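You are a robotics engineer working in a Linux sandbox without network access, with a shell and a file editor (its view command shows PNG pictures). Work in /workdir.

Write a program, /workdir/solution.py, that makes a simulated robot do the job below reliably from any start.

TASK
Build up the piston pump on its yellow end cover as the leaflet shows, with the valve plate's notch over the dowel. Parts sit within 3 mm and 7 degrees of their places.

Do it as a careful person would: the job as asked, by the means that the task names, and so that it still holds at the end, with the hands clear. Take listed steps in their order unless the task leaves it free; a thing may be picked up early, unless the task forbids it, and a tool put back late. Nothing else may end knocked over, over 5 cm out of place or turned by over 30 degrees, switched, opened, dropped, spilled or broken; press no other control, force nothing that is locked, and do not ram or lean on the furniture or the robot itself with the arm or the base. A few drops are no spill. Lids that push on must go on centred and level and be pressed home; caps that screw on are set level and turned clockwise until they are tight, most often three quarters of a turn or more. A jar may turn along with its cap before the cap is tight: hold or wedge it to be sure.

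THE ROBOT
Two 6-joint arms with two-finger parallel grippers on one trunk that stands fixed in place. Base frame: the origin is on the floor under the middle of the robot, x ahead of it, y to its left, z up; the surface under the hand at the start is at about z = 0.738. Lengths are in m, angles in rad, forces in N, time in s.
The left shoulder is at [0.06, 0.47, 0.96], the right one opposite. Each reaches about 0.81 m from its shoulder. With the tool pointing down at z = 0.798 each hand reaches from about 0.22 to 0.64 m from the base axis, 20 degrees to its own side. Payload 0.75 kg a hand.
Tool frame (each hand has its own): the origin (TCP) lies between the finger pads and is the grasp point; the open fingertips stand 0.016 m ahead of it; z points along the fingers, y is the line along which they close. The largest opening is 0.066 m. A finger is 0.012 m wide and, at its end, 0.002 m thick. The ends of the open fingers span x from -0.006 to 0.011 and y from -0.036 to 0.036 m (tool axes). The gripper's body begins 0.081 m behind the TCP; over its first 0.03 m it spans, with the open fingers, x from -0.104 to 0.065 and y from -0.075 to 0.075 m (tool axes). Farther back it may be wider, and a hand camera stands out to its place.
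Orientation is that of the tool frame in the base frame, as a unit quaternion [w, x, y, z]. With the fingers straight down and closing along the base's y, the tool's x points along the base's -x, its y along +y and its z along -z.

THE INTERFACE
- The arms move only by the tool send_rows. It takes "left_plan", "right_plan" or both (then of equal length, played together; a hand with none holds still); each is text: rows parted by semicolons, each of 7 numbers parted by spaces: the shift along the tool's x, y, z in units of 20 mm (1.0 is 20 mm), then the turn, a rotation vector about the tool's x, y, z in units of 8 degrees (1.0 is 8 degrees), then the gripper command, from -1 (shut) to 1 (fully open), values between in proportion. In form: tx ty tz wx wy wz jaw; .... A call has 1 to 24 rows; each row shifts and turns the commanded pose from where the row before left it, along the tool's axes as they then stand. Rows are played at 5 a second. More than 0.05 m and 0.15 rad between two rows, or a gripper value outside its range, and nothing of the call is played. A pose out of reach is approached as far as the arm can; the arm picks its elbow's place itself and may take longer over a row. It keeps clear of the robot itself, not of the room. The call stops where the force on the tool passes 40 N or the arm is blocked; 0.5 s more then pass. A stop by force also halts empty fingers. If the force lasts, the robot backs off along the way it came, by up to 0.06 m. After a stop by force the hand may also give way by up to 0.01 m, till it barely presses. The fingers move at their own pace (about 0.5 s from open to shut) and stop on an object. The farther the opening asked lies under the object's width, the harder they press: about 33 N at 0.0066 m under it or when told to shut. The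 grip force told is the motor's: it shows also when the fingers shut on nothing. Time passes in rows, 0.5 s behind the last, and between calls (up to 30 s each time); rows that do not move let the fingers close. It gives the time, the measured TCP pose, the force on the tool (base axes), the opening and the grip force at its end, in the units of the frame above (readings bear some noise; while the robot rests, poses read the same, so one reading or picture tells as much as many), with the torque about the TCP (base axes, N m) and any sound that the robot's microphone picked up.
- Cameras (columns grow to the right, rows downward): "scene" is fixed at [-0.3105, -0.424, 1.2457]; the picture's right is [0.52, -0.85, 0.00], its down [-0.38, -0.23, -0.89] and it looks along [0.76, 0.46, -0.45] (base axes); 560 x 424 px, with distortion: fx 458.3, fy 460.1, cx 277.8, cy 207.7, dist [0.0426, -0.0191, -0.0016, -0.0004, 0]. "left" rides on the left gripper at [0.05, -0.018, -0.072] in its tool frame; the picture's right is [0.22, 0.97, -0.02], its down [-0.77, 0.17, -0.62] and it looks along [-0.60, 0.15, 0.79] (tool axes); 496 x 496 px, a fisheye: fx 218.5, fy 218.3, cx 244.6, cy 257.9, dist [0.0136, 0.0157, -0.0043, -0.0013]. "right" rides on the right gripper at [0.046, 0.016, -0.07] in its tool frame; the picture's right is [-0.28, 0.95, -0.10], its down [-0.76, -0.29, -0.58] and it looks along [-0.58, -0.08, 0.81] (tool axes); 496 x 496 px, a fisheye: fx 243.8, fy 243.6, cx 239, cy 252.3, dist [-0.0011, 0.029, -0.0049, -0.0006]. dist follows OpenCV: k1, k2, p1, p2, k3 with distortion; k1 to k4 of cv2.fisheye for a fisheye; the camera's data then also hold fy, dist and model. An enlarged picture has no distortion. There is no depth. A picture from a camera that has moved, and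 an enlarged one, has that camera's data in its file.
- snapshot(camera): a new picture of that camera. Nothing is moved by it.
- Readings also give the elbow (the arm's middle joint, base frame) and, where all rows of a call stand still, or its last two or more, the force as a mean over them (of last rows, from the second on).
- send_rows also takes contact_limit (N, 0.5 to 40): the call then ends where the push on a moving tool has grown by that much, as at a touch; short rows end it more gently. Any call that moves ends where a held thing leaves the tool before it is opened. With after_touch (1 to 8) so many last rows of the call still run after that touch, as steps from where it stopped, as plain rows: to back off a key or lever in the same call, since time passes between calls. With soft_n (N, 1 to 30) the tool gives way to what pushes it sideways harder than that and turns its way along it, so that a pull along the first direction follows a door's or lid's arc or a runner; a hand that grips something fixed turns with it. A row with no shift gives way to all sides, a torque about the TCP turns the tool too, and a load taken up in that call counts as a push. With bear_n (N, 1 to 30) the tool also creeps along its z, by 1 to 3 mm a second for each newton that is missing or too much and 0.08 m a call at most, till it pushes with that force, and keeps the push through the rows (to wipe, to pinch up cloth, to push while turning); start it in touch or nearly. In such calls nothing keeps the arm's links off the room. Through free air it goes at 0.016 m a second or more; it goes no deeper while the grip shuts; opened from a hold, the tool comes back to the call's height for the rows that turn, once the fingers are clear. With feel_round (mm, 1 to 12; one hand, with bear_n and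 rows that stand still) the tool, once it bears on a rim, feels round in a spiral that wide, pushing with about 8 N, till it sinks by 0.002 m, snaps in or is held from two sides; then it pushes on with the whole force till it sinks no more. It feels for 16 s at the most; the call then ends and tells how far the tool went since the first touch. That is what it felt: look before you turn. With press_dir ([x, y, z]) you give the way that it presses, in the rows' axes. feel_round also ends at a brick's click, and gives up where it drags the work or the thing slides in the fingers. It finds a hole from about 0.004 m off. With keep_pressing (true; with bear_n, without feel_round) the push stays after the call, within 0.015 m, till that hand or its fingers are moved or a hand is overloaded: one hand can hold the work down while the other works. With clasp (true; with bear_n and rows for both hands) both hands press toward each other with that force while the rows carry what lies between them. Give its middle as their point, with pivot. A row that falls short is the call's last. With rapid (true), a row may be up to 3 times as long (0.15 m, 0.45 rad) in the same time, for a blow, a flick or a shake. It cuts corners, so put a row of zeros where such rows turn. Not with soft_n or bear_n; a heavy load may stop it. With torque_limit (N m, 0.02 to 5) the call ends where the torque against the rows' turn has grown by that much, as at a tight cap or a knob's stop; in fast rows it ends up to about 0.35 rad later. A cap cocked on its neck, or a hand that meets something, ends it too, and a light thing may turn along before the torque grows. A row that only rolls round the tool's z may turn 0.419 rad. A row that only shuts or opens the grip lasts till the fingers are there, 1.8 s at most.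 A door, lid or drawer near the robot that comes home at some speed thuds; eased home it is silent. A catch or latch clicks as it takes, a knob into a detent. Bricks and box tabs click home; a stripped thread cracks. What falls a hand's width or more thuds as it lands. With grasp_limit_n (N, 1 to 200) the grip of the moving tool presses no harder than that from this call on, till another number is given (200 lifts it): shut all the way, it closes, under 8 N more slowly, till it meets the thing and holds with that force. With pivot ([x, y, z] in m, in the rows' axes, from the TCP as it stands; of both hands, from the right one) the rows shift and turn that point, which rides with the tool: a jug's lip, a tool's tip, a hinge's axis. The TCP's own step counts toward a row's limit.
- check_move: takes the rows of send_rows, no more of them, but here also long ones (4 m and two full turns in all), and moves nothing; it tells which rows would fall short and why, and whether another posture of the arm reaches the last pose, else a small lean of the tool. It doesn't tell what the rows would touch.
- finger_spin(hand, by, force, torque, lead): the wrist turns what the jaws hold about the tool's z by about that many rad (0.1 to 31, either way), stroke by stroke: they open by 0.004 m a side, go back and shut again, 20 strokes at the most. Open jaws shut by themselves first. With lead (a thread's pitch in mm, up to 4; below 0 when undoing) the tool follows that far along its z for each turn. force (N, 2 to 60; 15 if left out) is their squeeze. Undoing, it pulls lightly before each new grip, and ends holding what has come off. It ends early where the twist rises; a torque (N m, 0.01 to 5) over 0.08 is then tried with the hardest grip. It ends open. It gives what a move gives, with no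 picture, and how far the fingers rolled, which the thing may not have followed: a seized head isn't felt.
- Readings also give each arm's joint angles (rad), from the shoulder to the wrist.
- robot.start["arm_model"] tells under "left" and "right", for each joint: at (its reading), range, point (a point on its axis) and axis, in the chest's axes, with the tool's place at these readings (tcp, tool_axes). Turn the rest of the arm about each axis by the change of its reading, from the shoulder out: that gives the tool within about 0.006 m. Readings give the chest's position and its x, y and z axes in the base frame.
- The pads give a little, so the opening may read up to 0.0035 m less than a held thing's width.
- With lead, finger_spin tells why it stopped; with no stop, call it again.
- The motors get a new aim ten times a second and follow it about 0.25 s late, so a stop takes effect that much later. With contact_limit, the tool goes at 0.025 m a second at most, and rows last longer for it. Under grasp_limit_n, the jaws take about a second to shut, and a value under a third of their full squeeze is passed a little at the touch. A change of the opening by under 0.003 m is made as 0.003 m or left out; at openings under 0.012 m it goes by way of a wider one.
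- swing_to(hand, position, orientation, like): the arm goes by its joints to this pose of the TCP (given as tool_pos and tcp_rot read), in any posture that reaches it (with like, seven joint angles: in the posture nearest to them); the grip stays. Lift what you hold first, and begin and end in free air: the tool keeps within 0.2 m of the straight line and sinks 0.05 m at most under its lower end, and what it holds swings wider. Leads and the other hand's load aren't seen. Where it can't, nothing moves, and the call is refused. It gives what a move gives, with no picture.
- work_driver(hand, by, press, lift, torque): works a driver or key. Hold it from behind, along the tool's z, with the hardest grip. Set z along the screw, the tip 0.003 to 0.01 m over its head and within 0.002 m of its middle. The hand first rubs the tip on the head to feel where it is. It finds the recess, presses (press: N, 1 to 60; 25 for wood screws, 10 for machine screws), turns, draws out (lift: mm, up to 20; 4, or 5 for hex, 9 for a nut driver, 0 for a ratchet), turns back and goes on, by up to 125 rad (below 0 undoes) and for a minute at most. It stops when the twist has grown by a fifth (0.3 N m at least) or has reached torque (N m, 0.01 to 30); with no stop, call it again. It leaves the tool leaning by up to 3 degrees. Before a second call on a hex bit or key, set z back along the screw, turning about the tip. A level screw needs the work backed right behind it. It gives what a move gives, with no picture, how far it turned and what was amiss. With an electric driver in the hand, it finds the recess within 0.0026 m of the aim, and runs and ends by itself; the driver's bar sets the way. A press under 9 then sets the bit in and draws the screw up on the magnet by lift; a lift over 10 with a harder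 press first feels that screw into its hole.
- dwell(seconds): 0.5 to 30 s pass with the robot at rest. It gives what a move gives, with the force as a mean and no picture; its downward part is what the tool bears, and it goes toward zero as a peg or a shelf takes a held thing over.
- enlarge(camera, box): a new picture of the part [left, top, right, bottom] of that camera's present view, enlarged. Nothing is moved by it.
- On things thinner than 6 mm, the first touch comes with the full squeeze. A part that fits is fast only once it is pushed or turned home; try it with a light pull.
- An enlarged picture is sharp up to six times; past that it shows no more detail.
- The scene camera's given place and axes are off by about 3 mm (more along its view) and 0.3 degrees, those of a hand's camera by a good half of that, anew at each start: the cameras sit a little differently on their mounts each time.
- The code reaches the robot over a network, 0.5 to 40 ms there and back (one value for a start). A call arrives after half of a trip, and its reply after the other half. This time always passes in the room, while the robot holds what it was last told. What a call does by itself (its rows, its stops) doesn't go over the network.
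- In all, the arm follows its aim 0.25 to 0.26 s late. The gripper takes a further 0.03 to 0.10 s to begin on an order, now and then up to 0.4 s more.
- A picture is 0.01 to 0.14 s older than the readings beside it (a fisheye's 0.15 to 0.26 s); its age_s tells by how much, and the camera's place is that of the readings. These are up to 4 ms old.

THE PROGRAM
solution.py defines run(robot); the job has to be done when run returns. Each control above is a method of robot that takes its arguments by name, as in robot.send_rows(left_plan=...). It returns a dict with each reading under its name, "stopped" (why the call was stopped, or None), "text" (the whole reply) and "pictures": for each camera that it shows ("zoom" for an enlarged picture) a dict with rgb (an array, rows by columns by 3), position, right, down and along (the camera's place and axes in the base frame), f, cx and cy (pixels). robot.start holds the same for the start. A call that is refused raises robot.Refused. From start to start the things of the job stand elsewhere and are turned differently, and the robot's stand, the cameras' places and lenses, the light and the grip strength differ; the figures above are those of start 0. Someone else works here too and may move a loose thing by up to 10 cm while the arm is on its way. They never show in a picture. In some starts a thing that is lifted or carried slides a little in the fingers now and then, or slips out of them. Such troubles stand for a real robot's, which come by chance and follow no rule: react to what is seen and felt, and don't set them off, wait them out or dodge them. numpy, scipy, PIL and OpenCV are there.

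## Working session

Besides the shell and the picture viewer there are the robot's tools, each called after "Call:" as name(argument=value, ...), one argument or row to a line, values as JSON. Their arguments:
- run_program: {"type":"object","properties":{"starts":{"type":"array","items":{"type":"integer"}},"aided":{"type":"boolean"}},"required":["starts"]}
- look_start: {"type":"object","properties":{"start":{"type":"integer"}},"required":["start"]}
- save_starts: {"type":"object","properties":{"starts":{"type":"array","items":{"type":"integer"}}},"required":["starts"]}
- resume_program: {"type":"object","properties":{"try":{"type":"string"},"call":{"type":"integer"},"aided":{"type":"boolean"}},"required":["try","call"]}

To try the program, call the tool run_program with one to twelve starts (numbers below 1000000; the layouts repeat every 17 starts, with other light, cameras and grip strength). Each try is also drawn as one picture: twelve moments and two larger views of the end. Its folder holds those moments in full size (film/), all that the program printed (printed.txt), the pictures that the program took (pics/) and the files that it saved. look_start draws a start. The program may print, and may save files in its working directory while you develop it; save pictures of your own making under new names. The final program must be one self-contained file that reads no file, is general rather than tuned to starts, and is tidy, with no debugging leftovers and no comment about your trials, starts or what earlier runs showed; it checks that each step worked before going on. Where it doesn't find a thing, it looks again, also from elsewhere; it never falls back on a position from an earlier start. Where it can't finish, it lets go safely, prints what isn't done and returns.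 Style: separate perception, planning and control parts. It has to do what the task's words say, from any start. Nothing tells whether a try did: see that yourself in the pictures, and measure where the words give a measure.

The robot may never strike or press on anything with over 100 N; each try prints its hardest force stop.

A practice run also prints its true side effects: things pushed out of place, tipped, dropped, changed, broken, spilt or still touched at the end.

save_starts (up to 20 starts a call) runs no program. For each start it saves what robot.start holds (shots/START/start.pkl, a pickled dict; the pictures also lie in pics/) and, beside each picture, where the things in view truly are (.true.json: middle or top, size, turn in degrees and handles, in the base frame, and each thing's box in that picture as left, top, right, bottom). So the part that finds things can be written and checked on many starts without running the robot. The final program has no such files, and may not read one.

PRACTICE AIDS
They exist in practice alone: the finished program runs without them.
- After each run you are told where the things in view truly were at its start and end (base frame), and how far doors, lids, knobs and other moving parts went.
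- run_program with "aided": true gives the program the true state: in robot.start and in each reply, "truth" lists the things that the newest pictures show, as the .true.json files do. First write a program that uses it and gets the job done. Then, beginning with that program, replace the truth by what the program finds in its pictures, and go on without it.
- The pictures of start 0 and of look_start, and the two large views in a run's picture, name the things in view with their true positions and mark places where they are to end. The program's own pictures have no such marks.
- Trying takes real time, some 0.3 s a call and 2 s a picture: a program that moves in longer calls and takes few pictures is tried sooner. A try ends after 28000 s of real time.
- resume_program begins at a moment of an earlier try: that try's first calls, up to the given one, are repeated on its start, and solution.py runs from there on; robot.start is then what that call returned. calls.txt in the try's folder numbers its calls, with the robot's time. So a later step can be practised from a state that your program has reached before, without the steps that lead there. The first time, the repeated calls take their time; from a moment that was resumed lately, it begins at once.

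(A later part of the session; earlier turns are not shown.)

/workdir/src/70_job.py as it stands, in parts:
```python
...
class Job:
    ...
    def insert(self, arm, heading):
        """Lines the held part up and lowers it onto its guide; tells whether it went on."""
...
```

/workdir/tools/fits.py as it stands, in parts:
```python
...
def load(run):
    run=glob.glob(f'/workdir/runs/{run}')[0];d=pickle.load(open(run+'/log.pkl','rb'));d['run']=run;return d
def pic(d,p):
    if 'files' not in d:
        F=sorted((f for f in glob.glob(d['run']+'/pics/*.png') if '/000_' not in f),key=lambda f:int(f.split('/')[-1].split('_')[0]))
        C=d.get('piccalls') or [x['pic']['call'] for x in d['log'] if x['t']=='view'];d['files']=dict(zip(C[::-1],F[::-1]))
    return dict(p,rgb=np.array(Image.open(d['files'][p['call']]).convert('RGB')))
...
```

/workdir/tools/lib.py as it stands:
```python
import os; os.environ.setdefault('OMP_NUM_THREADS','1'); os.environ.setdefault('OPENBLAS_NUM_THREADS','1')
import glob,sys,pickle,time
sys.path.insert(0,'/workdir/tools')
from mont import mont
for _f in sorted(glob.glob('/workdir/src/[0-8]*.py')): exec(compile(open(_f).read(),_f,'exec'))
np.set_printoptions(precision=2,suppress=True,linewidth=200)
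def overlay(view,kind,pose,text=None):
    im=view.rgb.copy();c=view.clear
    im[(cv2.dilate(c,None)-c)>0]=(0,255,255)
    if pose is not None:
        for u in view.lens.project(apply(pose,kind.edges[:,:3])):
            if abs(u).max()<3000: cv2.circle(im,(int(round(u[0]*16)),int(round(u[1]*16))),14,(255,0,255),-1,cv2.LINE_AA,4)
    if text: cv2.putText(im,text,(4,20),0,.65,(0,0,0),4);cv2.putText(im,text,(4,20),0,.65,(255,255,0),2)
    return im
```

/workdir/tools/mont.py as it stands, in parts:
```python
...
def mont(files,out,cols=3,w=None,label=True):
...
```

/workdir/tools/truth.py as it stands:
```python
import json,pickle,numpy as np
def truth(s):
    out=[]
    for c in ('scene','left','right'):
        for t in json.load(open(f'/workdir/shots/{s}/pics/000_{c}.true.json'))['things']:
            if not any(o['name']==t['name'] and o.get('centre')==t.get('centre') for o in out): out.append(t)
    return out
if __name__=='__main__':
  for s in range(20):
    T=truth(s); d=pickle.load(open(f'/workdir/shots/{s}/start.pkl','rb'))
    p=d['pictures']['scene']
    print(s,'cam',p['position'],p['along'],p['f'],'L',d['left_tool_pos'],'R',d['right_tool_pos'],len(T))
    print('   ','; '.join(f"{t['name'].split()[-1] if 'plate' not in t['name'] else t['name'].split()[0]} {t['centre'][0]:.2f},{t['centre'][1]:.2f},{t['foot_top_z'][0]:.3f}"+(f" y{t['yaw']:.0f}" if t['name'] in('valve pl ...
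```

```bash
cd /workdir && cat src/38_chart.py src/40_bench.py src/50_planning.py
```

```text
# ------------------------------------------------------------------------------------------------
# Perception: the bare table and the fixtures on it
# ------------------------------------------------------------------------------------------------

class Chart:
    """A map of where the table's own colour has been seen."""

    STEP, HALF, MIDDLE = 4 * MM, 0.68, np.array([0.55, 0.0])

    def __init__(self):
        count = int(round(self.HALF / self.STEP))
        self.places = (np.dstack(np.indices((2 * count + 1,) * 2)[::-1]) - count) * self.STEP + self.MIDDLE
        self.unlikeness = np.full(self.places.shape[:2], np.nan)

    def add(self, view, camera, table):
        image, clear = view.flatten(inverse(camera) @ upright([*self.MIDDLE, table]), self.HALF, self.STEP)
        red, green, blue = np.log(image + 10).transpose(2, 0, 1)
        colours = np.dstack([red - green, blue - green, 0.1 * (red + green + blue)])
        distance = norm(self.places - camera[:2, 3], axis=2)
        below = colours[(clear > 0) & (distance < 0.25)]
        table_colour = np.median(below[below[:, 0] <= np.percentile(below[:, 0], 40)], axis=0)
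        seen = (clear > 0) & (distance < 1.9 * (camera[2, 3] - table))
        self.unlikeness = np.fmin(self.unlikeness, np.where(seen, norm(colours - table_colour, axis=2), np.nan))

    @property
    def cover(self):
        """1 where something hides the table or it ends, -1 where it is bare, 0 where it was not seen."""
        return np.nan_to_num(np.clip((self.unlikeness - 0.13) / 0.06, -1, 1)).astype(np.float32)

    def rectangle(self, size, taken):
        """The footprint of that size which stands out best, apart from the solids already taken."""
        cover = self.cover
        for solid in taken:
            points = np.insert(self.places.reshape(-1, 2), 2, solid.pose[2, 3], axis=1)
            cover[solid.distances(points).reshape(cover.shape) < 0.012] = -0.5
        half, border = np.array(size[:2]) / 2, 0.024
        reach = int((norm(half) + border) / self.STEP)
        cells = (np.dstack(np.indices((2 * reach + 1,) * 2)[::-1]) - reach) * self.STEP
        cover = np.pad(cover, reach)
        options = []
        for yaw in np.arange(-90, 90, 2.5) * DEG:
            outside = (abs(cells @ rot_z(yaw)[:2, :2]) - half).max(axis=2)
            template = (-np.sign(outside) * (abs(outside) < border)).astype(np.float32)
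            _, score, _, (column, row) = cv2.minMaxLoc(cv2.matchTemplate(cover, template, cv2.TM_CCORR))
            options.append((score, upright([*self.places[row, column], 0], yaw)))
        return max(options, key=lambda option: option[0])[1]

    def fixtures(self, table, cover):
        """The parts board, the rack and the leaflet, which leans away from the end cover."""
        solids = []
        for size in (BOARD_SIZE, RACK_SIZE):
            pose = shifted(self.rectangle(size, [cover, *solids]), (table + size[2]) * UP)
            solids.append(Solid(pose, size[2], half=(size[0] / 2, size[1] / 2)))
        stand = shifted(self.rectangle(LEAFLET_STAND, [cover, *solids]), table * UP)
        if apply(inverse(stand), cover.pose[:3, 3])[0] > 0:
            stand = stand @ upright((0, 0, 0), np.pi)
        sheet = (stand @ make_pose(rot_y(-LEAFLET_SLOPE), (-LEAFLET_STAND[0] / 2, 0, 0))
                 @ upright((LEAFLET_HEIGHT / 2, 0, 0)))
        return [*solids, Solid(sheet, 0.12, 4 * MM, (LEAFLET_HEIGHT / 2, LEAFLET_STAND[1] / 2))]

    def open_places(self, room):
        """Places on a coarse grid with at least that much bare table all round."""
        distance = cv2.distanceTransform((self.cover < 0).astype(np.uint8), cv2.DIST_L2, 5) * self.STEP
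        return self.places[::5, ::5][distance[::5, ::5] > room]


# ------------------------------------------------------------------------------------------------
# Perception: what stands on the bench
# ------------------------------------------------------------------------------------------------

GOOD_FIT, SURE_FIT = 0.5, 0.6
LIKELY_MATCH = 0.42


@dataclass(eq=False)
class Thing:
    kind: Kind
    pose: np.ndarray
    mark: Landmark = None
    fitted: bool = False

    @property
    def top(self):
        return self.pose[:3, 3]

    @property
    def solid(self):
        if self.kind is COVER:
            return Solid(self.pose, COVER.height, half=(0.064, 0.056))
        return Solid(self.pose, self.kind.height, self.kind.radius)


class Bench:
    """The robot's knowledge of the parts, kept up to date by looking at them."""

    def __init__(self, calibration):
        self.calibration = calibration
        self.chart = Chart()
        self.things = []
        self.fixtures = []

    def all(self, kind, fitted=None):
        return [t for t in self.things if t.kind is kind and fitted in (None, t.fitted)]

    def lacks(self, kind):
        return len(self.all(kind)) < ORDER.count(kind)

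    def solids(self, without=None):
        table = Solid(upright(self.calibration.table * UP), 0.2, 2.0)
        return [table, *self.fixtures, *(t.solid for t in self.things if t is not without)]

    def view(self, arm, kind, pose, reach):
        """An enlarged view of a part near a pose, with the held part and taller neighbours masked."""
        view = arm.zoom(pose, kind.radius + reach, kind.relief)
        if view:
            to_camera = inverse(self.calibration.camera(view.stance))
            for thing in self.things:
                top = arm.tool @ arm.hold if thing is arm.held else thing.pose
                above = top[2, 3] - pose[2, 3]
                if above > 3 * MM and thing.kind is not COVER and level_distance(top, pose) < 0.15:
                    view.hide_cylinder(to_camera @ top, thing.kind.radius, min(thing.kind.height, above))
        return view

    def measure(self, arm, kind, pose, reach, yaws=None, lifts=(0.0,), tilt=0.5 * DEG):
        """A good fit of a part near that pose, or None."""
        view = self.view(arm, kind, pose, reach)
        if view is None:
            return None
        guess = inverse(self.calibration.camera(view.stance)) @ pose
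        fit = locate(view, kind, guess, reach, all_yaws(kind, 4 * DEG) if yaws is None else yaws, lifts, tilt)
        return fit if fit and fit.quality > GOOD_FIT else None

    def pose_of(self, fit, guess=None, spread=None):
        """A fit's pose in the base frame, blended with a guess if one is given."""
        camera = self.calibration.camera(fit.stance)
        return camera @ (fit.pose if guess is None else fit.blend(inverse(camera) @ guess, spread))

    def level_of(self, kind, pose):
        """The height over the table of a part's top, if it stands on the likeliest support at its place."""
        feet, table = [0.0], self.calibration.table
        for solid in (*self.fixtures[:2], *(cover.solid for cover in self.all(COVER))):
            top = solid.pose[2, 3] - table
            outside = (abs(apply(inverse(solid.pose), pose[:3, 3])[:2]) - solid.half).max()
            if outside < 0.01:
                feet = [top, max(top + kind.berth, 0)] if outside < -0.01 else [top, *feet]
        return min(feet, key=lambda foot: abs(table + foot + kind.height - pose[2, 3])) + kind.height

    def record(self, thing, fit, level=None, stays=1.2 * MM):
        """Takes in a fit of an upright thing; farther off than `stays`, it has been moved."""
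        level = level or thing.mark.level
        seen = self.pose_of(fit)
        spread = spread_of(0.05, 0.3 * MM, 0.15 * DEG, 0.2)
        guess = upright([*seen[:2, 3], self.calibration.table + level], yaw_of(seen))
        seen = self.pose_of(fit, guess, spread) if stays < 0.01 else seen
        if (thing.mark is None or level_distance(seen, thing.mark.pose) > stays
                or abs(wrap(yaw_of(seen) - thing.mark.state[3])) * thing.kind.radius > stays):
            thing.mark = Landmark(np.append(seen[:3, 3], yaw_of(seen)), level)
        self.calibration.add(fit, thing.mark)
        thing.pose = self.pose_of(fit, thing.mark.pose, spread)

    def observe(self, arm, thing, reach=8 * MM):
        """Looks at an upright thing again; tells whether it is there."""
        fit = self.measure(arm, thing.kind, thing.pose, reach)
        if fit:
            self.record(thing, fit, stays=(1.2 if thing.fitted else 4) * MM)
        return fit is not None

    def observe_held(self, arm):
        """Measures how the held part sits in the fingers; tells whether it was seen."""
        kind, mount = arm.held.kind, self.calibration.mount(arm.hand)
        view = arm.zoom(arm.tool @ arm.hold, kind.radius + 7 * MM, kind.relief)
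        yaws = np.arange(-20, 21, 4) * DEG if kind.symmetry else [0.0]
        fit = locate(view, kind, inverse(mount) @ arm.hold, 7 * MM, yaws, (0, -4 * MM), 2 * DEG)
        if fit is None or fit.quality < GOOD_FIT:
            return False
        arm.hold = mount @ fit.pose
        return True

    def survey(self, arm):
        """A plain picture, which also goes into the chart."""
        view = arm.snapshot()
        self.chart.add(view, self.calibration.camera(view.stance), self.calibration.table)
        return view

    def scan(self, arm, kinds):
        """Adds the upright parts of those kinds that stand under the hand's camera and are not yet known."""
        view = self.survey(arm)
        camera, table = self.calibration.camera(view.stance), self.calibration.table
        for kind in kinds:
            for thing in self.things:
                view.hide_cylinder(inverse(camera) @ thing.pose, thing.kind.radius + MM, thing.kind.height)
            planes = [inverse(camera) @ upright([*camera[:2, 3], table + foot + kind.height])
                      for foot in (3 * MM, 22 * MM)]
            found = [c for plane in planes for c in candidates(view, kind, plane, 0.7 * (camera[2, 3] - table), 20)]
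            tried, misses = [], 0
            for score, pose in sorted(found, key=lambda candidate: -candidate[0]):
                if score < LIKELY_MATCH or misses == 3 or not self.lacks(kind):
                    break
                place, ray = camera @ pose, pose[:3, 3] / norm(pose[:3, 3])
                sight = np.linspace(place[:3, 3] + 0.015 * UP, camera[:3, 3], 30)
                if (all(norm(np.cross(pose[:3, 3], other)) > kind.radius for other in tried)
                        and view.shows(apply(pose, cylinder_points(kind.radius, 0, 1))).mean() > 0.8
                        and all(solid.distances(sight).min() > 0 for solid in self.solids())):
                    tried.append(ray)
                    misses += not self.identify(arm, kind, place)

    def identify(self, arm, kind, place):
        """Looks closely whether a part of that kind stands near a pose, and adds it if so."""
        fit = self.measure(arm, kind, place, 5 * MM, lifts=np.array([-12, -4, 4, 10]) * MM)
        if fit and fit.quality > SURE_FIT:
            seen = self.pose_of(fit)
            level = self.level_of(kind, seen)
            doubt = (0.008 + 0.3 * MM / kind.radius) * norm(fit.pose[:3, 3])
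            if abs(seen[2, 3] - self.calibration.table - level) < doubt:
                self.things.append(Thing(kind, seen))
                self.record(self.things[-1], fit, level)
                return True
        return False


# ------------------------------------------------------------------------------------------------
# Planning
# ------------------------------------------------------------------------------------------------

def box_points(x, y, z, spacing=12):
    """Points on the faces of a box whose limits are given in mm."""
    limits = np.array([x, y, z])
    ticks = [np.linspace(low, high, int((high - low) / spacing) + 2) for low, high in limits]
    points = np.array(list(itertools.product(*ticks)))
    return points[((points == limits[:, 0]) | (points == limits[:, 1])).any(1)] * MM


GRIPPER_BODY = np.vstack([box_points((-30, 30), (-75, 75), (-100, -70), 15),
                          box_points((-113, -57), (-23, 23), (-125, -95)),
                          box_points((40, 68), (-35, 35), (-92, -68), 20)])


ROBOT_BODY = [Solid(upright((0, 0, 0.838)), 0.3, half=(0.176, 0.7)),
              *(Solid(upright((*chain.shoulder[:2], top)), top - 0.8, radius)
                for chain in CHAINS.values() for top, radius in ((0.877, 0.141), (1.1, 0.11)))]


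def hand_points(opening):
    """Points on the surface of the hand, in the tool frame."""
    backs = np.array([0, 2, 4, 7, 10, 14, 18, 24, 30, 38, 46, 56, 66, 76]) * MM
    sections = np.array([finger_section(back, opening, side) for back in backs for side in (-1, 1)])
    between = [share * sections + (1 - share) * sections[:, [1, 0, 3, 2]] for share in (1, 2 / 3)]
    return np.vstack([np.reshape(between, (-1, 3)), GRIPPER_BODY])


def clearance(tool, points, solids):
    """The room left round points of the tool frame; less of it counts far from the fingertips."""
    placed = apply(tool, points)
    doubt = 0.03 * norm(points - FINGER_END * UP, axis=1)
    return min((solid.distances(placed) - doubt).min() for solid in solids)


def near(solids, position, distance=0.2):
    return [solid for solid in solids if solid.distances(position[None])[0] < distance]


def shortfall(margin, comfortable):
    """A cost that grows as a margin shrinks, and is endless once the margin is used up."""
    margin = np.asarray(margin) / comfortable
    return np.inf if margin.min() < 0 else float((np.maximum(1 - margin, 0)**2).sum())


def grip_pose(top, depth, heading, lean):
    """The tool pose whose fingers end on an upright part's axis, that deep under its top."""
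    rotation = tool_rotation(heading, lean)
    corners = finger_section(0.0, 0.0, 1)[:2] @ rotation.T
    share = np.clip(0.5 - 0.7 * lean, 0.1, 0.9)
    pad = (1 - share) * corners[0] + share * corners[1]
    return make_pose(rotation, top - [pad[0], pad[1], corners[:, 2].min() + depth])


@dataclass
class Station:
    """A place where the fingers close or open on a part, and what they need there."""

    top: np.ndarray       # the middle of the part's top
    depth: float
    opening: float
    rise: float           # the hand comes and goes straight over this height
    solids: list


@dataclass
class Plan:
    hand: str
    lean: float
    pick_heading: float
    place_heading: float
    cost: float


class Planner:
    """Chooses grips and paths."""

    LOWER = np.array([-2.6, -1.7, 0.5, -2.6, 0.25, -2.97])
    UPPER = np.array([2.6, 1.18, 2.95, 2.6, 2.12, 2.97])
    COMFORT = np.array([[0.2, 0.1, 0.8, 0.5, 0.25, 0.12], [0.2, 0.1, 0.3, 0.5, 0.25, 0.12]])
    SPINS = np.arange(5, 360, 10) * DEG
    LEANS = np.array([0, 10, 20, 27, 33, 39, 44, 49]) * DEG
    LONGEST_SPAN = 0.597
    OPEN_HAND = hand_points(FULL_OPENING)

    def __init__(self, calibration):
        self.calibration = calibration

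    def strain(self, hand, tool):
        """A cost for nearing the joints' limits or the robot's own body."""
        joints = self.calibration.joints(hand, tool)
        cost = shortfall([joints - self.LOWER, self.UPPER - joints], self.COMFORT)
        if np.isfinite(cost) and tool[0, 3] < 0.4:
            points = apply(CHAINS[hand].forward(joints), self.OPEN_HAND)
            cost += shortfall(min(part.distances(points).min() for part in ROBOT_BODY) - 8 * MM, 0.015)
        return cost

    def station_cost(self, hand, station, heading, lean):
        tool = grip_pose(station.top, station.depth, heading, lean)
        cost = self.strain(hand, shifted(tool, station.rise * UP))
        if np.isfinite(cost):
            cost += self.strain(hand, tool)
        if np.isfinite(cost):
            room = clearance(tool, hand_points(station.opening), station.solids)
            cost += 3 * shortfall(room + 1.5 * MM, 9 * MM)
        return cost

    def plans(self, pick, place, hands=tuple(SIDE), turn=0.0, symmetry=0, liked_lean=30 * DEG):
        """Ways to take a part from one station to another, best first.

        With a symmetry, the part has to turn by that angle or by one that comes to the same.
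        """
        found = []
        for hand, lean in itertools.product(hands, self.LEANS):
            chain = CHAINS[hand]
            ends = [(self.station_cost(hand, place, chain.bearing(place.top) + spin, lean), spin)
                    for spin in self.SPINS]
            starts = {}
            for end_cost, end_spin in ends:
                if not np.isfinite(end_cost):
                    continue
                heading = chain.bearing(place.top) + end_spin
                spins = self.SPINS if not symmetry else (
                    heading - turn - chain.bearing(pick.top) + np.arange(symmetry) * TURN / symmetry) % TURN
                for spin in spins:
                    start = chain.bearing(pick.top) + spin
                    if spin not in starts:
                        starts[spin] = self.station_cost(hand, pick, start, lean)
                    cost = (starts[spin] + end_cost + 0.15 * abs(spin - end_spin)
                            + 0.1 * abs(wrap(end_spin)) + 5 * (lean - liked_lean)**2)
                    if np.isfinite(cost):
                        found.append(Plan(hand, lean, start, heading, cost))
        for plan in sorted(found, key=lambda plan: plan.cost)[:60]:
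            start = grip_pose(pick.top + pick.rise * UP, pick.depth, plan.pick_heading, plan.lean)
            end = grip_pose(place.top + place.rise * UP, place.depth, plan.place_heading, plan.lean)
            if all(np.isfinite(self.strain(plan.hand, tool)) for tool in self.sweep(plan.hand, start, end)):
                yield plan

    def viewpoint(self, hand, eye, solids, spin=0.35, lean=35 * DEG):
        """A tool pose that puts the camera at the eye, as near that spin and lean as may be."""
        offset = self.calibration.mount(hand)[:3, 3]
        bearing, points = CHAINS[hand].bearing(eye), hand_points(FULL_OPENING)
        options = itertools.product(np.arange(0, 0.2, 0.02), [spin % TURN, *self.SPINS], [lean, *self.LEANS])
        for back, turn, slant in sorted(options, key=lambda o: 12 * o[0] + abs(o[1] - spin % TURN)
                                        + 2.5 * abs(o[2] - lean)):
            rotation = tool_rotation(bearing + turn, slant)
            tool = make_pose(rotation, eye - back * direction(bearing) - rotation @ offset)
            if self.strain(hand, tool) < 0.6 and clearance(tool, points, solids) > 0.02:
                return tool
        return None

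    def within_reach(self, hand, tool):
        """The pose, drawn toward the shoulder as far as the arm's length calls for."""
        bearing, distance, height = CHAINS[hand].wrist(tool)
        excess = distance - np.sqrt(self.LONGEST_SPAN**2 - height**2)
        return shifted(tool, -max(excess, 0) * direction(bearing))

    @staticmethod
    def sweep(hand, start, end):
        """Poses that swing the wrist round the shoulder and keep what the hand holds upright."""
        chain = CHAINS[hand]
        ends, slants = [], []
        for tool in (start, end):
            wrist = chain.wrist(tool)
            roll = chain.side * chain.solve(tool)[5]
            spin = np.pi - roll + wrap(heading_of(tool) - wrist[0] - np.pi + roll)
            ends.append(np.append(wrist, spin))
            slants.append(make_pose(rot_z(-heading_of(tool)) @ tool[:3, :3]))
        change, slant = ends[1] - ends[0], to_motion(inverse(slants[0]) @ slants[1])
        length = norm(change * [0.6, 1, 1, 0.25]) + 0.25 * norm(slant)
        poses = []
        for share in np.linspace(0, 1, int(length / 0.02) + 2):
            bearing, distance, height, spin = ends[0] + share * change
            rotation = rot_z(bearing + spin) @ (slants[0] @ to_pose(share * slant))[:3, :3]
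            wrist = chain.shoulder + distance * direction(bearing) + height * UP
            poses.append(make_pose(rotation, wrist + chain.HAND * rotation[:, 2]))
        return poses

    def route(self, hand, start, end, points, solids):
        """Legs from start to end: up, across as low as is safe, and down."""
        best_room, legs = -np.inf, None
        if level_distance(start, end) > 0.06:
            solids = [*solids, *ROBOT_BODY, Solid(upright((self.calibration.table + 0.05) * UP), 0.2, 2.0)]
        for cruise in min(start[2, 3], end[2, 3]) + np.arange(0, 0.3, 0.015):
            first, last = (self.within_reach(hand, shifted(tool, (cruise - tool[2, 3]) * UP))
                           if cruise > tool[2, 3] + 3 * MM else tool for tool in (start, end))
            across = self.sweep(hand, first, last)
            wanted = min(0.018, 0.005 + 0.002 * len(across))
            room = np.inf
            for tool in across:
                room = min(room, clearance(tool, points, solids))
                if room <= best_room:
                    break
            if room > best_room:
                best_room = room
                legs = [leg for leg in (straight(start, first), across, straight(last, end)) if leg]
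            if room > wanted:
                break
        return legs


def straight(start, end):
    """Poses on the straight way between two poses; none if they are the same."""
    motion = to_motion(inverse(start) @ end)
    if norm(motion) < 1e-9:
        return []
    return [start @ to_pose(share * motion) for share in np.linspace(0, 1, int(norm(motion[:3]) / 0.01) + 2)]
```

```bash
cd /workdir && for s in 1 2; do echo == $s; awk '/CHECKPOINT retainer/{f=1} f' runs/018_start$s/trace.txt | cut -c1-170 | head -48; done; ls runs/018_start1 runs/018_start1/film
```

```text
== 1
 440  526.6 CHECKPOINT retainer plate
 440  526.6 PICK retainer plate [356.17  79.46 770.9 ] right lean 27 head 70 -> 69 cost 0.15 real 507 cpu 21
 442  536.6     follow [397.8  400.06 988.56] [-5.62 -2.77 -5.27]
 444  545.7     follow [353.41  71.89 833.53] [1.02 0.19 2.76]
 444  545.7     open 66.0 -> 65.6
 446  546.4   fit r retainer plate q0.97 [-1.06 -0.94 -1.32] [ 0.11 -0.3  -0.54]
 446  546.4   rec retainer plate [355.44  78.78 770.04] -9.1 dz -0.3
 447  547.6     follow [352.67  71.2  811.66] [ 2.13 -0.76  0.85]
 448  548.7     follow [352.67  71.2  796.66] [-0.92 -1.66 -3.28]
 448  548.7     open 66.0 -> 65.6
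 451  550.1   fit r retainer plate q0.99 [-0.19 -0.1  -0.12] [ 0.25 -0.1   0.13]
 451  550.1   rec retainer plate [355.32  78.7  770.09] -8.9 dz -0.1
 452  551.1     step [ 0.06  0.46 -0.69] [0.09 0.07 0.3 ] [1. 1. 1.] [1.48 6.4  0.75] 1.40
 453  552.0     step [0.12 0.45 0.83] [-0.12  0.13  0.09] [0. 1. 1.] [-0.11 -0.53 -1.61] 0.31
 454  553.0     step [0.22 0.37 1.21] [-0.13  0.12  0.09] [0. 1. 0.] [-0.26  0.59 -0.94] 0.20
 455  554.5     step [-0.14 -0.81 -1.34] [-0.13 -0.25  0.19] [0. 1. 0.] [ 0.22  0.26 -5.85] 0.15
 456  555.6     step [-1.36  0.16 -1.13] [-0.12 -0.14  0.12] [1. 1. 0.] [-0.66 -0.09 -3.97] 0.26
 457  557.5     open 55.0 -> 57.1
 458  558.6     open 0.0 -> 56.6
 459  560.5     step [-1.72 -2.95 -9.98] [ 0.12 -1.04 -0.  ] [ 1. -1.  1.] [ 3.73  6.44 25.02] 1.67
 460  563.5     step [ -2.05  -4.11 -12.4 ] [ 0.1  -1.4  -0.29] [ 1. -1.  1.] [-0.12  0.1   9.79] 0.19
 461  565.8     follow [348.49  66.19 931.48] [ -0.97  -2.49 -15.06]
 462  568.5     follow [ 424.05 -155.48  931.48] [-7.14 16.45  9.87]
 463  569.6     follow [ 424.05 -155.48  916.87] [-2.51  3.54  3.84]
 466  571.0   fit r retainer plate q0.98 [0.84 2.59 1.98] [-4.6  -2.46 -0.98]
 466  571.0   HELD retainer plate True [-3.4  -4.03 -0.62] [ 3.31  0.32 -0.55]
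 467  571.0   fit r end cover q0.00 [-2.5  2.5  0. ] [-0.   -0.   19.57]
 468  571.0   fit r drive shaft q0.00 [ 0.8  -6.43  0.  ] [0. 0. 0.]
 469  571.0   fit r cylinder barrel q0.01 [-2.04  7.04 -0.73] [  0.     0.   -11.54]
 470  573.0     follow [446.06 -98.59 910.11] [10.25 -3.8   9.08]
 473  574.4   fit r retainer plate q0.37 [-0.18 -0.49 -5.08] [-1.5   3.09 -0.41]
 473  574.4   HELD retainer plate False [0. 0. 0.] [0. 0. 0.]
 473  574.4 TROUBLE the retainer plate cannot be made out in the fingers
 474  575.2 Traceback (most recent call last):
  File "solution.py", line 1867, in run
    try: _run(_Robot(robot))
         ~~~~^^^^^^^^^^^^^^^
  File "solution.py", line 1799, in run
    job.assemble()
    ~~~~~~~~~~~~^^
  File "solution.py", line 1780, in assemble
    self.fit(kind)
    ~~~~~~~~^^^^^^
  File "solution.py", line 1827, in f
    r=old(*a,**k)
  File "solution.py", line 1762, in fit
    if not any(self.insert(arm, plan.place_heading) for _ in range(3)):
           ~~~^^^^^^^^^^^^^^^^^^^^^^^^^^^^^^^^^^^^^^^^^^^^^^^^^^^^^^^^
== 2
 444  502.6 CHECKPOINT retainer plate
 444  502.6 PICK retainer plate [382.26 113.97 767.39] right lean 33 head 73 -> 58 cost 0.25 real 511 cpu 18
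 446  512.9     follow [379.69 105.47 827.41] [2.03 1.1  3.91]
 446  512.9     open 66.0 -> 65.9
 448  513.6   fit r retainer plate q1.00 [-1.3  -0.86 -1.97] [-0.22 -0.65 -2.42]
 448  513.6   rec retainer plate [381.34 112.71 765.21] 18.5 dz 0.3
 449  514.8     follow [378.76 104.21 806.07] [ 0.26 -0.   -0.36]
 450  515.9     follow [378.76 104.21 791.07] [ 1.31 -0.16  1.58]
 450  515.9     open 66.0 -> 65.9
 452  516.6   fit r retainer plate q1.00 [-0.16 -0.13  0.06] [-0.54 -0.22  0.16]
 452  516.6   rec retainer plate [381.22 112.55 765.22] 18.7 dz 0.1
 453  517.6     step [1.55 0.12 1.04] [-0.09 -0.05  0.34] [1. 1. 0.] [-1.87  1.81 -0.8 ] 0.53
 454  518.7     step [ 1.13 -0.75 -0.48] [-0.09 -0.33  0.34] [1. 1. 0.] [-0.77  1.14 -2.66] 0.49
 455  519.6     step [ 0.89 -0.16  1.16] [-0.13 -0.25  0.27] [1. 1. 0.] [-1.18  0.67 -2.27] 0.47
 456  520.6     step [0.06 0.01 0.06] [-0.11 -0.32  0.27] [1. 1. 0.] [-0.69  0.48 -2.34] 0.45
 457  522.1     step [-0.74 -0.54 -3.23] [-0.14 -0.6   0.42] [0. 1. 0.] [ 0.1  -0.31 -7.19] 0.39
 458  524.3     open 55.0 -> 57.0
 459  525.2     open 0.0 -> 57.0
 460  527.1     step [-0.78 -2.77 -9.9 ] [ 0.04 -0.77 -0.09] [-1. -1.  1.] [ 3.6   5.85 26.66] 1.66
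 461  530.0     step [ -2.23  -6.03 -18.22] [-0.1  -1.75  0.26] [ 1. -1.  1.] [-4.96  2.17  9.73] 0.40
 462  532.3     follow [375.9   98.74 924.04] [ -1.45  -1.36 -16.75]
 463  535.0     follow [ 454.18 -132.29  924.04] [-6.37  7.82  7.29]
 464  536.2     follow [ 454.18 -132.29  911.99] [-4.15  2.23 -0.  ]
 466  536.9   fit r retainer plate q1.00 [ 0.22  0.09 -0.97] [-0.22 -1.88 -0.55]
 466  536.9   HELD retainer plate True [-1.69  0.94 -0.43] [-0.35  0.13  0.92]
 467  536.9   fit r end cover q0.00 [-2.02 -7.32 -0.67] [ 0.01 -0.   28.95]
 468  536.9   fit r drive shaft q0.03 [6.35 5.08 0.21] [0. 0. 0.]
 469  536.9   fit r cylinder barrel q0.01 [ 6.09  0.93 -0.72] [-0.  -0.  24.1]
 470  539.0     follow [487.32 -76.3  909.12] [ 7.   -2.16  6.71]
 472  539.8   fit r retainer plate q0.31 [ 0.1   0.73 -1.7 ] [ 2.35  7.1  -4.29]
 472  539.8   HELD retainer plate False [0. 0. 0.] [0. 0. 0.]
 472  539.8 TROUBLE the retainer plate cannot be made out in the fingers
 473  540.6 Traceback (most recent call last):
  File "solution.py", line 1867, in run
    try: _run(_Robot(robot))
         ~~~~^^^^^^^^^^^^^^^
  File "solution.py", line 1799, in run
    job.assemble()
    ~~~~~~~~~~~~^^
  File "solution.py", line 1780, in assemble
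    self.fit(kind)
    ~~~~~~~~^^^^^^
  File "solution.py", line 1827, in f
    r=old(*a,**k)
  File "solution.py", line 1762, in fit
    if not any(self.insert(arm, plan.place_heading) for _ in range(3)):
           ~~~^^^^^^^^^^^^^^^^^^^^^^^^^^^^^^^^^^^^^^^^^^^^^^^^^^^^^^^^
  File "solution.py", line 1762, in <genexpr>
runs/018_start1:
calls.txt
ck_158.pkl
ck_208.pkl
ck_264.pkl
ck_318.pkl
ck_334.pkl
ck_386.pkl
ck_440.pkl
film
film.png
log.pkl
pics
printed.txt
solution.py
trace.txt

runs/018_start1/film:
00_0s.png
01_25s.png
02_54s.png
03_90s.png
04_113s.png
05_142s.png
06_176s.png
07_218s.png
08_273s.png
09_377s.png
10_469s.png
11_575s.png
```

```bash
cd /workdir && cat tools/mont.py | head -20; ls runs/018_start2/pics | tail -12; python3 tools/mont.py v/a.png 3 runs/018_start2/pics/452_zoom.png runs/018_start2/pics/466_zoom.png runs/018_start2/pics/472_zoom.png runs/018_start1/pics/451_zoom.png runs/018_start1/pics/466_zoom.png runs/018_start1/pics/473_zoom.png
```

```text
import sys
from PIL import Image, ImageDraw
def mont(files,out,cols=3,w=None,label=True):
    ims=[Image.open(f).convert('RGB') if isinstance(f,str) else Image.fromarray(f) for f in files]
    if w: ims=[i.resize((w,int(i.height*w/i.width)),Image.LANCZOS) for i in ims]
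    W=max(i.width for i in ims);H=max(i.height for i in ims)
    rows=(len(ims)+cols-1)//cols
    m=Image.new('RGB',(W*min(cols,len(ims)),H*rows))
    for k,i in enumerate(ims):
        m.paste(i,((k%cols)*W,(k//cols)*H))
        if label and isinstance(files[k],str):
            ImageDraw.Draw(m).text(((k%cols)*W+3,(k//cols)*H+3),files[k][-34:],fill=(255,255,0))
    m.save(out)
if __name__=='__main__':
    mont(sys.argv[4:],sys.argv[1],int(sys.argv[2]),int(sys.argv[3]) or None)
497_zoom.json
497_zoom.png
512_zoom.json
512_zoom.png
513_zoom.json
513_zoom.png
514_zoom.json
514_zoom.png
515_zoom.json
515_zoom.png
518_zoom.json
518_zoom.pngTraceback (most recent call last):
  File "/workdir/tools/mont.py", line 15, in <module>
    mont(sys.argv[4:],sys.argv[1],int(sys.argv[2]),int(sys.argv[3]) or None)
                                                   ~~~^^^^^^^^^^^^^
ValueError: invalid literal for int() with base 10: 'runs/018_start2/pics/452_zoom.png'
```

```bash
cd /workdir && cat tools/fits.py; ls tools; tail -5 runs/018_start2/calls.txt | cut -c1-200; cat runs/018_start2/printed.txt | head -20
```

```text
from lib import *
from PIL import Image
KINDS={k.name:k for k in list(globals().values()) if isinstance(k,Kind)}
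def load(run):
    run=glob.glob(f'/workdir/runs/{run}')[0];d=pickle.load(open(run+'/log.pkl','rb'));d['run']=run;return d
def pic(d,p):
    if 'files' not in d:
        F=sorted((f for f in glob.glob(d['run']+'/pics/*.png') if '/000_' not in f),key=lambda f:int(f.split('/')[-1].split('_')[0]))
        C=d.get('piccalls') or [x['pic']['call'] for x in d['log'] if x['t']=='view'];d['files']=dict(zip(C[::-1],F[::-1]))
    return dict(p,rgb=np.array(Image.open(d['files'][p['call']]).convert('RGB')))
def view(d,e):
    v=[x for x in d['log'] if x['t']=='view' and x['pic']['call']==e['pic']['call']][0]
    V=View(pic(d,v['pic']),Stance(v['hand'],v['joints'],v['load']),v['mount'],v['op'],v.get('plane',inverse(v['cam'])@upright(v['table']*UP)))
    if 'clear' in e: V.clear=cv2.imdecode(e['clear'],0)
    return V
if __name__=='__main__':
    ims=[]
    for run in sys.argv[1].split(','):
        d=load(run);sel=sys.argv[2]
        for e in d['log']:
            if e['t']=='fit' and eval(sel,dict(c=e['pic']['call'],q=e['q'] or 0,k=e['kind'],tilt=e['tilt']/DEG)):
                ims.append(overlay(view(d,e),KINDS[e['kind']],e['pose'],'%s %d %s %.2f'%(run.split('start')[-1],e['pic']['call'],e['kind'],e['q'] or 0)))
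    print(len(ims));mont(ims[:20],'/workdir/v/a.png',4 if len(ims)<=12 else 5,400 if len(ims)<=12 else 330)
build.sh
fits.py
lib.py
mont.py
plot.py
refit.py
steps.py
sub.py
truth.py
469 537.1 s enlarge
470 539.0 s send_rows
471 539.8 s send_rows
472 539.8 s enlarge
473 540.6 s send_rows
UNVERIFIED ball guide
Failed('the retainer plate cannot be made out in the fingers')
*a,**k)
  File "solution.py", line 1717, in insert
    self.check_hold(arm)
    ~~~~~~~~~~~~~~~^^^^^
  File "solution.py", line 1701, in check_hold
    raise Failed(f"the {arm.held.kind.name} cannot be made out in the fingers")
<run_path>.Failed: the retainer plate cannot be made out in the fingers
```

```bash
cd /workdir && cat tools/lib.py; cat > tools/pics.py <<'E'
# pics.py RUN:call,call RUN:lo-hi ... [w=400] -> v/a.png
from fits import *
ims=[];w=400;cols=4
for a in sys.argv[1:]:
    if a.startswith('w='): w=int(a[2:]);continue
    if a.startswith('c='): cols=int(a[2:]);continue
    run,cs=a.split(':');d=load(run)
    for c in cs.split(','):
        lo,hi=(c.split('-')*2)[:2]
        for k in d['piccalls']:
            if int(lo)<=k<=int(hi):
                im=pic(d,dict(call=k))['rgb'].copy();cv2.putText(im,'%s %d'%(run,k),(4,16),0,.5,(255,255,0));ims.append(im)
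print(len(ims));mont(ims[:20],'/workdir/v/a.png',cols,w)
E
python3 tools/pics.py 018_start2:452,466,467,472 018_start1:451,466,467,473
```

```text
import os; os.environ.setdefault('OMP_NUM_THREADS','1'); os.environ.setdefault('OPENBLAS_NUM_THREADS','1')
import glob,sys,pickle,time
sys.path.insert(0,'/workdir/tools')
from mont import mont
for _f in sorted(glob.glob('/workdir/src/[0-8]*.py')): exec(compile(open(_f).read(),_f,'exec'))
np.set_printoptions(precision=2,suppress=True,linewidth=200)
def overlay(view,kind,pose,text=None):
    im=view.rgb.copy();c=view.clear
    im[(cv2.dilate(c,None)-c)>0]=(0,255,255)
    if pose is not None:
        for u in view.lens.project(apply(pose,kind.edges[:,:3])):
            if abs(u).max()<3000: cv2.circle(im,(int(round(u[0]*16)),int(round(u[1]*16))),14,(255,0,255),-1,cv2.LINE_AA,4)
    if text: cv2.putText(im,text,(4,20),0,.65,(0,0,0),4);cv2.putText(im,text,(4,20),0,.65,(255,255,0),2)
    return im
8
```

View /workdir/v/a.png

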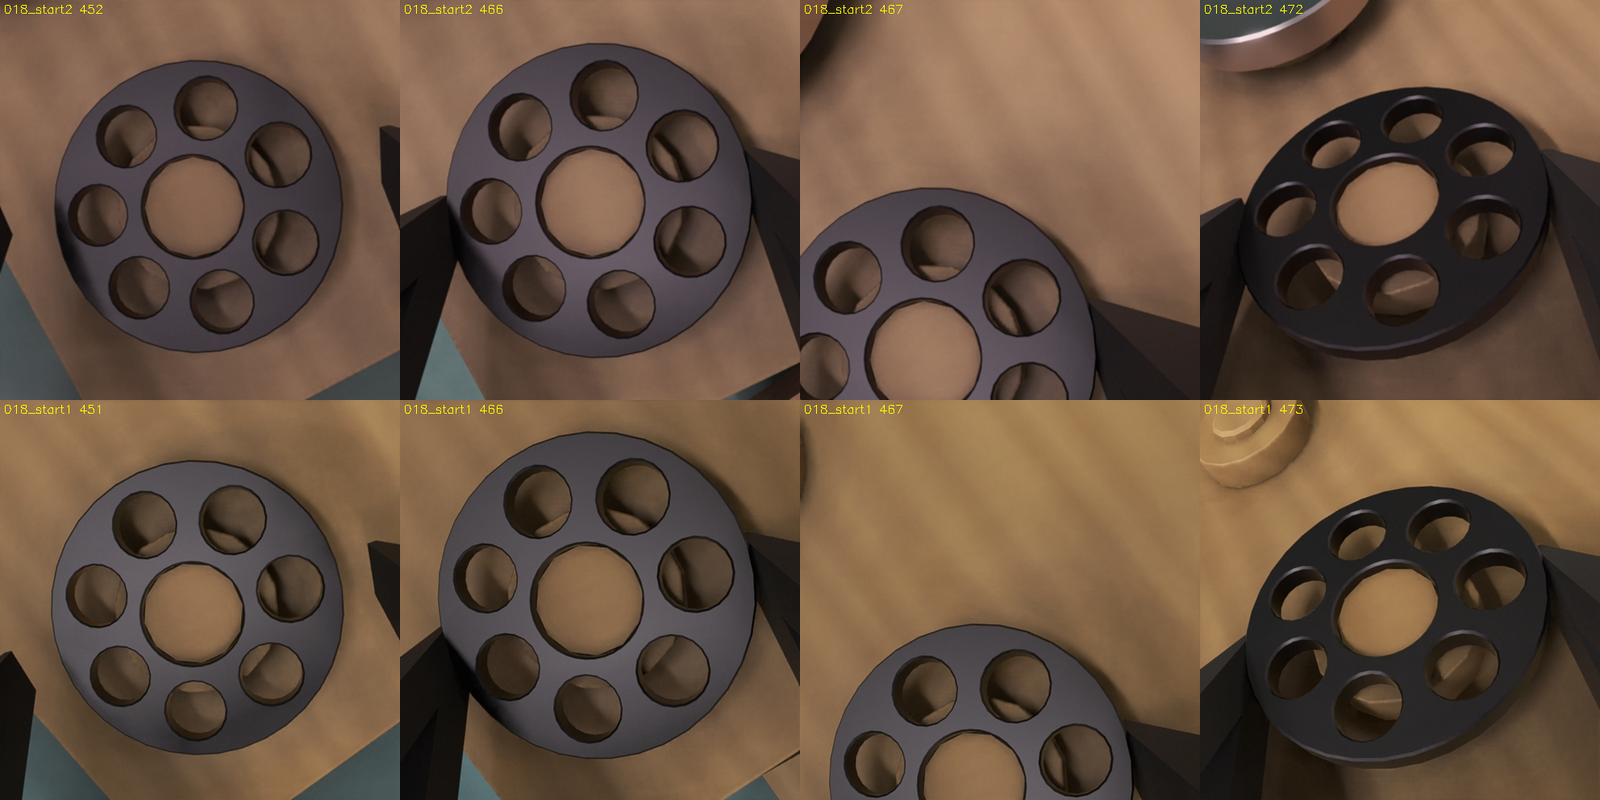

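```bash
cd /workdir && for s in 5 10; do echo == $s; awk '/CHECKPOINT retainer/{f=1} f' runs/018_start$s/trace.txt | cut -c1-150 | grep -v "fit \|rec " | head -22; done; for s in 1 2; do echo == valve $s; awk '/CHECKPOINT valve/{f=1} f' runs/018_start$s/trace.txt | cut -c1-150 | grep -v "fit \|rec " | grep -B3 -A4 -m1 "open 55"; done
```

```text
== 5
 374  449.7 CHECKPOINT retainer plate
 374  449.7 PICK retainer plate [316.92 262.45 759.06] left lean 33 head -81 -> -74 cost 0.21 real 428 cpu 15
 376  460.4     follow [315.47 271.21 819.21] [ 0.96 -1.13  1.48]
 376  460.4     open 66.0 -> 66.0
 379  462.3     follow [315.82 272.01 783.74] [-2.34 -0.52 -4.02]
 379  462.3     open 66.0 -> 66.0
 383  464.8     step [-0.88  0.31 -0.74] [-0.19  0.16 -0.07] [-1.  1.  0.] [-1.91  2.75 -4.78] 0.40
 384  465.7     step [-0.25 -0.    0.13] [ 0.15  0.19 -0.53] [1. 1. 1.] [-1.27 -2.32 -1.55] 0.50
 385  467.2     step [-1.68  0.26 -0.11] [-0.06  0.14 -0.59] [1. 1. 0.] [ 0.17 -0.26 -6.81] 0.63
 386  468.3     step [ 2.71 -1.19  0.87] [-0.37 -0.18 -0.5 ] [ 0.  1. -1.] [ 8.36 -2.7  -0.2 ] 1.26
 387  469.4     step [ 0.61 -0.7   0.01] [ 0.25  0.27 -0.52] [0. 1. 1.] [-8.63  2.96 -3.14] 0.37
 388  471.4     open 55.0 -> 57.2
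 389  472.6     open 0.0 -> 56.9
 390  474.5     step [  0.02   0.05 -10.01] [ 0.01 -0.04 -0.01] [1. 1. 0.] [ 0.49 -1.33  0.25] 0.28
 391  477.4     step [ 0.78 -0.09  1.25] [0.22 0.4  0.18] [-1. -1.  1.] [13.47 -5.24 31.95] 2.72
 392  478.8     follow [315.87 271.12 830.33] [ 2.36 -0.95  2.3 ]
 393  481.7 REPLY stopped in row 9 (left hand): the held thing left the tool; the commanded pose is now the measured one []
 393  481.7 TROUBLE stopped in row 9 (left hand): the held thing left the tool; the commanded pose is now the measured one
 394  482.4 TROUBLE the retainer plate is no longer where it was
 396  492.3     follow [375.14 142.81 925.83] [2.94 0.45 4.56]
 397  493.6     open 66.0 -> 66.0
 400  494.4 CHECKPOINT retainer plate
== 10
 448  490.9 CHECKPOINT retainer plate
 448  490.9 PICK retainer plate [398.07 199.19 764.07] left lean 39 head -101 -> -67 cost 0.41 real 486 cpu 18
 449  493.9     follow [399.96 209.24 823.71] [0.4  0.63 0.86]
 449  493.9     open 66.0 -> 65.9
 452  495.8     follow [400.76 209.49 787.7 ] [-0.31  0.31 -0.73]
 452  495.8     open 66.0 -> 65.9
 455  497.5     step [-0.58  0.1  -0.17] [-0.24  0.24  0.14] [ 0.  1. -1.] [ 0.24  0.43 -3.91] 0.31
 456  498.4     step [ 0.08 -0.37 -0.59] [-0.24  0.26  0.02] [ 0.  1. -1.] [ 0.15 -0.68 -2.31] 0.31
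 457  499.3     step [ 0.78 -0.35 -0.59] [-0.3   0.23  0.31] [-1.  1. -1.] [ 1.68  2.55 -1.82] 0.61
 458  500.9     step [-0.15  0.15  0.37] [-0.49  0.24  0.42] [-1.  1.  0.] [-0.66  0.3  -7.15] 0.51
 459  502.0     step [-0.02  0.51 -0.69] [-0.36  0.18  0.41] [0. 1. 0.] [-0.75 -0.37 -3.2 ] 0.60
 460  503.9     open 55.0 -> 57.1
 461  505.0     open 0.0 -> 56.9
 462  506.9     step [0.43 0.26 0.23] [ 0.34 -0.06 -0.11] [-1. -1.  1.] [ 5.51 -2.04 20.09] 1.49
 463  508.7     step [-0.95  0.82 -0.4 ] [ 0.27 -0.05  0.04] [ 0. -1.  1.] [-1.45  0.11 10.08] 0.45
 464  510.1     follow [400.22 210.47 832.32] [-0.54 -0.21 -0.62]
 465  512.6     follow [439.97  10.92 907.33] [ 0.33 -0.01  0.87]
 468  514.0   HELD retainer plate True [0.78 0.26 0.62] [ 0.   -0.18 -0.44]
 472  516.2     follow [464.6  -49.56 903.42] [1.44 1.55 1.51]
 475  517.7   HELD retainer plate True [-0.33 -0.5  -0.08] [ 0.05 -0.05 -0.03]
 476  518.9     step [-0.61 -0.69  2.31] [-0.18 -0.31  0.4 ] [ 1.  1. -1.] [-0.95 -2.12 -3.06] 0.50
 477  520.0     step [1.4  0.32 2.49] [-0.32 -0.26  0.38] [-1.  1. -1.] [ 5.98  4.06 -3.83] 1.05
== valve 1
 175  188.3     step [0.61 0.14 0.44] [-0.11  0.18  0.09] [0. 1. 0.] [ 0.51  0.89 -1.42] 0.29
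 176  189.8     step [1.75 0.12 0.21] [ 0.13  0.27 -0.03] [ 1.  1. -1.] [-1.65 -1.29 -6.34] 0.17
 177  191.0     step [ 1.49  0.61 -0.49] [ 0.14  0.22 -0.13] [1. 1. 0.] [ 0.25  0.17 -2.51] 0.28
 178  192.7     open 55.0 -> 57.3
 179  193.8     open 0.0 -> 56.9
 180  195.7     step [-0.82  0.48 -1.08] [-0.33 -0.74  0.04] [ 0. -1.  0.] [ 0.92 -0.16 15.08] 0.58
 181  197.7     step [-0.69  0.38 -1.24] [-0.46 -0.98  0.07] [ 0. -1.  0.] [ 1.46 -1.08 10.68] 0.84
 182  199.2     follow [346.89 177.9  841.28] [-0.03  0.64 -1.64]
== valve 2
 185  175.5     step [-0.49  0.06  0.03] [-0.12 -0.02  0.14] [0. 1. 0.] [-0.53 -1.86 -2.83] 0.10
 186  177.0     step [-0.99  0.02 -0.54] [-0.37  0.58 -0.25] [ 0.  1. -1.] [ 4.72 -1.01 -5.54] 0.68
 187  178.2     step [-1.1   0.07 -0.72] [-0.49  0.69 -0.19] [ 0.  1. -1.] [-0.26  0.96 -2.64] 0.52
 188  180.3     open 55.0 -> 57.0
 189  181.2     open 0.0 -> 56.6
 190  183.1     step [-1.16 -0.57 -3.28] [-0.46  0.92 -0.29] [ 0. -1. -1.] [ 3.92 -1.04 16.  ] 1.07
 191  185.2     step [-1.4  -0.23 -2.33] [-0.01  0.31  0.08] [-1. -1.  1.] [-5.8  3.1  9.7] 0.33
 192  186.7     follow [372.53 291.87 836.47] [-1.09 -1.13 -3.19]
```

```bash
cd /workdir && python3 tools/mont.py v/b.png 2 800 runs/018_start1/film/11_575s.png runs/018_start2/film/11_*.png; python3 - <<'E'
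import sys;sys.path.insert(0,'tools')
from truth import truth
for s in (1,2,5,10):
    for t in truth(s):
        if 'board' in t['name'] or 'plate' in t['name']: print(s,t['name'],t.get('centre'),t.get('size'),t.get('turn'))
E
```

```text
1 valve plate [0.353, 0.166, 0.769] [0.058, 0.058, 0.008] None
1 retainer plate [0.359, 0.078, 0.767] [0.058, 0.058, 0.005] None
1 thrust plate [0.346, 0.254, 0.77] [0.058, 0.058, 0.01] None
1 parts board [0.4, 0.169, 0.757] [0.27, 0.19, 0.021] None
2 valve plate [0.36, 0.288, 0.764] [0.058, 0.058, 0.008] None
2 retainer plate [0.379, 0.113, 0.763] [0.058, 0.058, 0.005] None
2 thrust plate [0.369, 0.201, 0.765] [0.058, 0.058, 0.01] None
2 parts board [0.417, 0.206, 0.753] [0.27, 0.19, 0.021] None
5 valve plate [0.325, 0.175, 0.757] [0.058, 0.058, 0.008] None
5 retainer plate [0.319, 0.264, 0.756] [0.058, 0.058, 0.005] None
5 thrust plate [0.315, 0.351, 0.758] [0.058, 0.058, 0.01] None
5 parts board [0.368, 0.266, 0.746] [0.27, 0.19, 0.021] None
10 valve plate [0.421, 0.117, 0.762] [0.058, 0.058, 0.008] None
10 retainer plate [0.394, 0.201, 0.76] [0.058, 0.058, 0.005] None
10 thrust plate [0.368, 0.285, 0.763] [0.058, 0.058, 0.01] None
10 parts board [0.441, 0.215, 0.75] [0.27, 0.19, 0.021] None
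```

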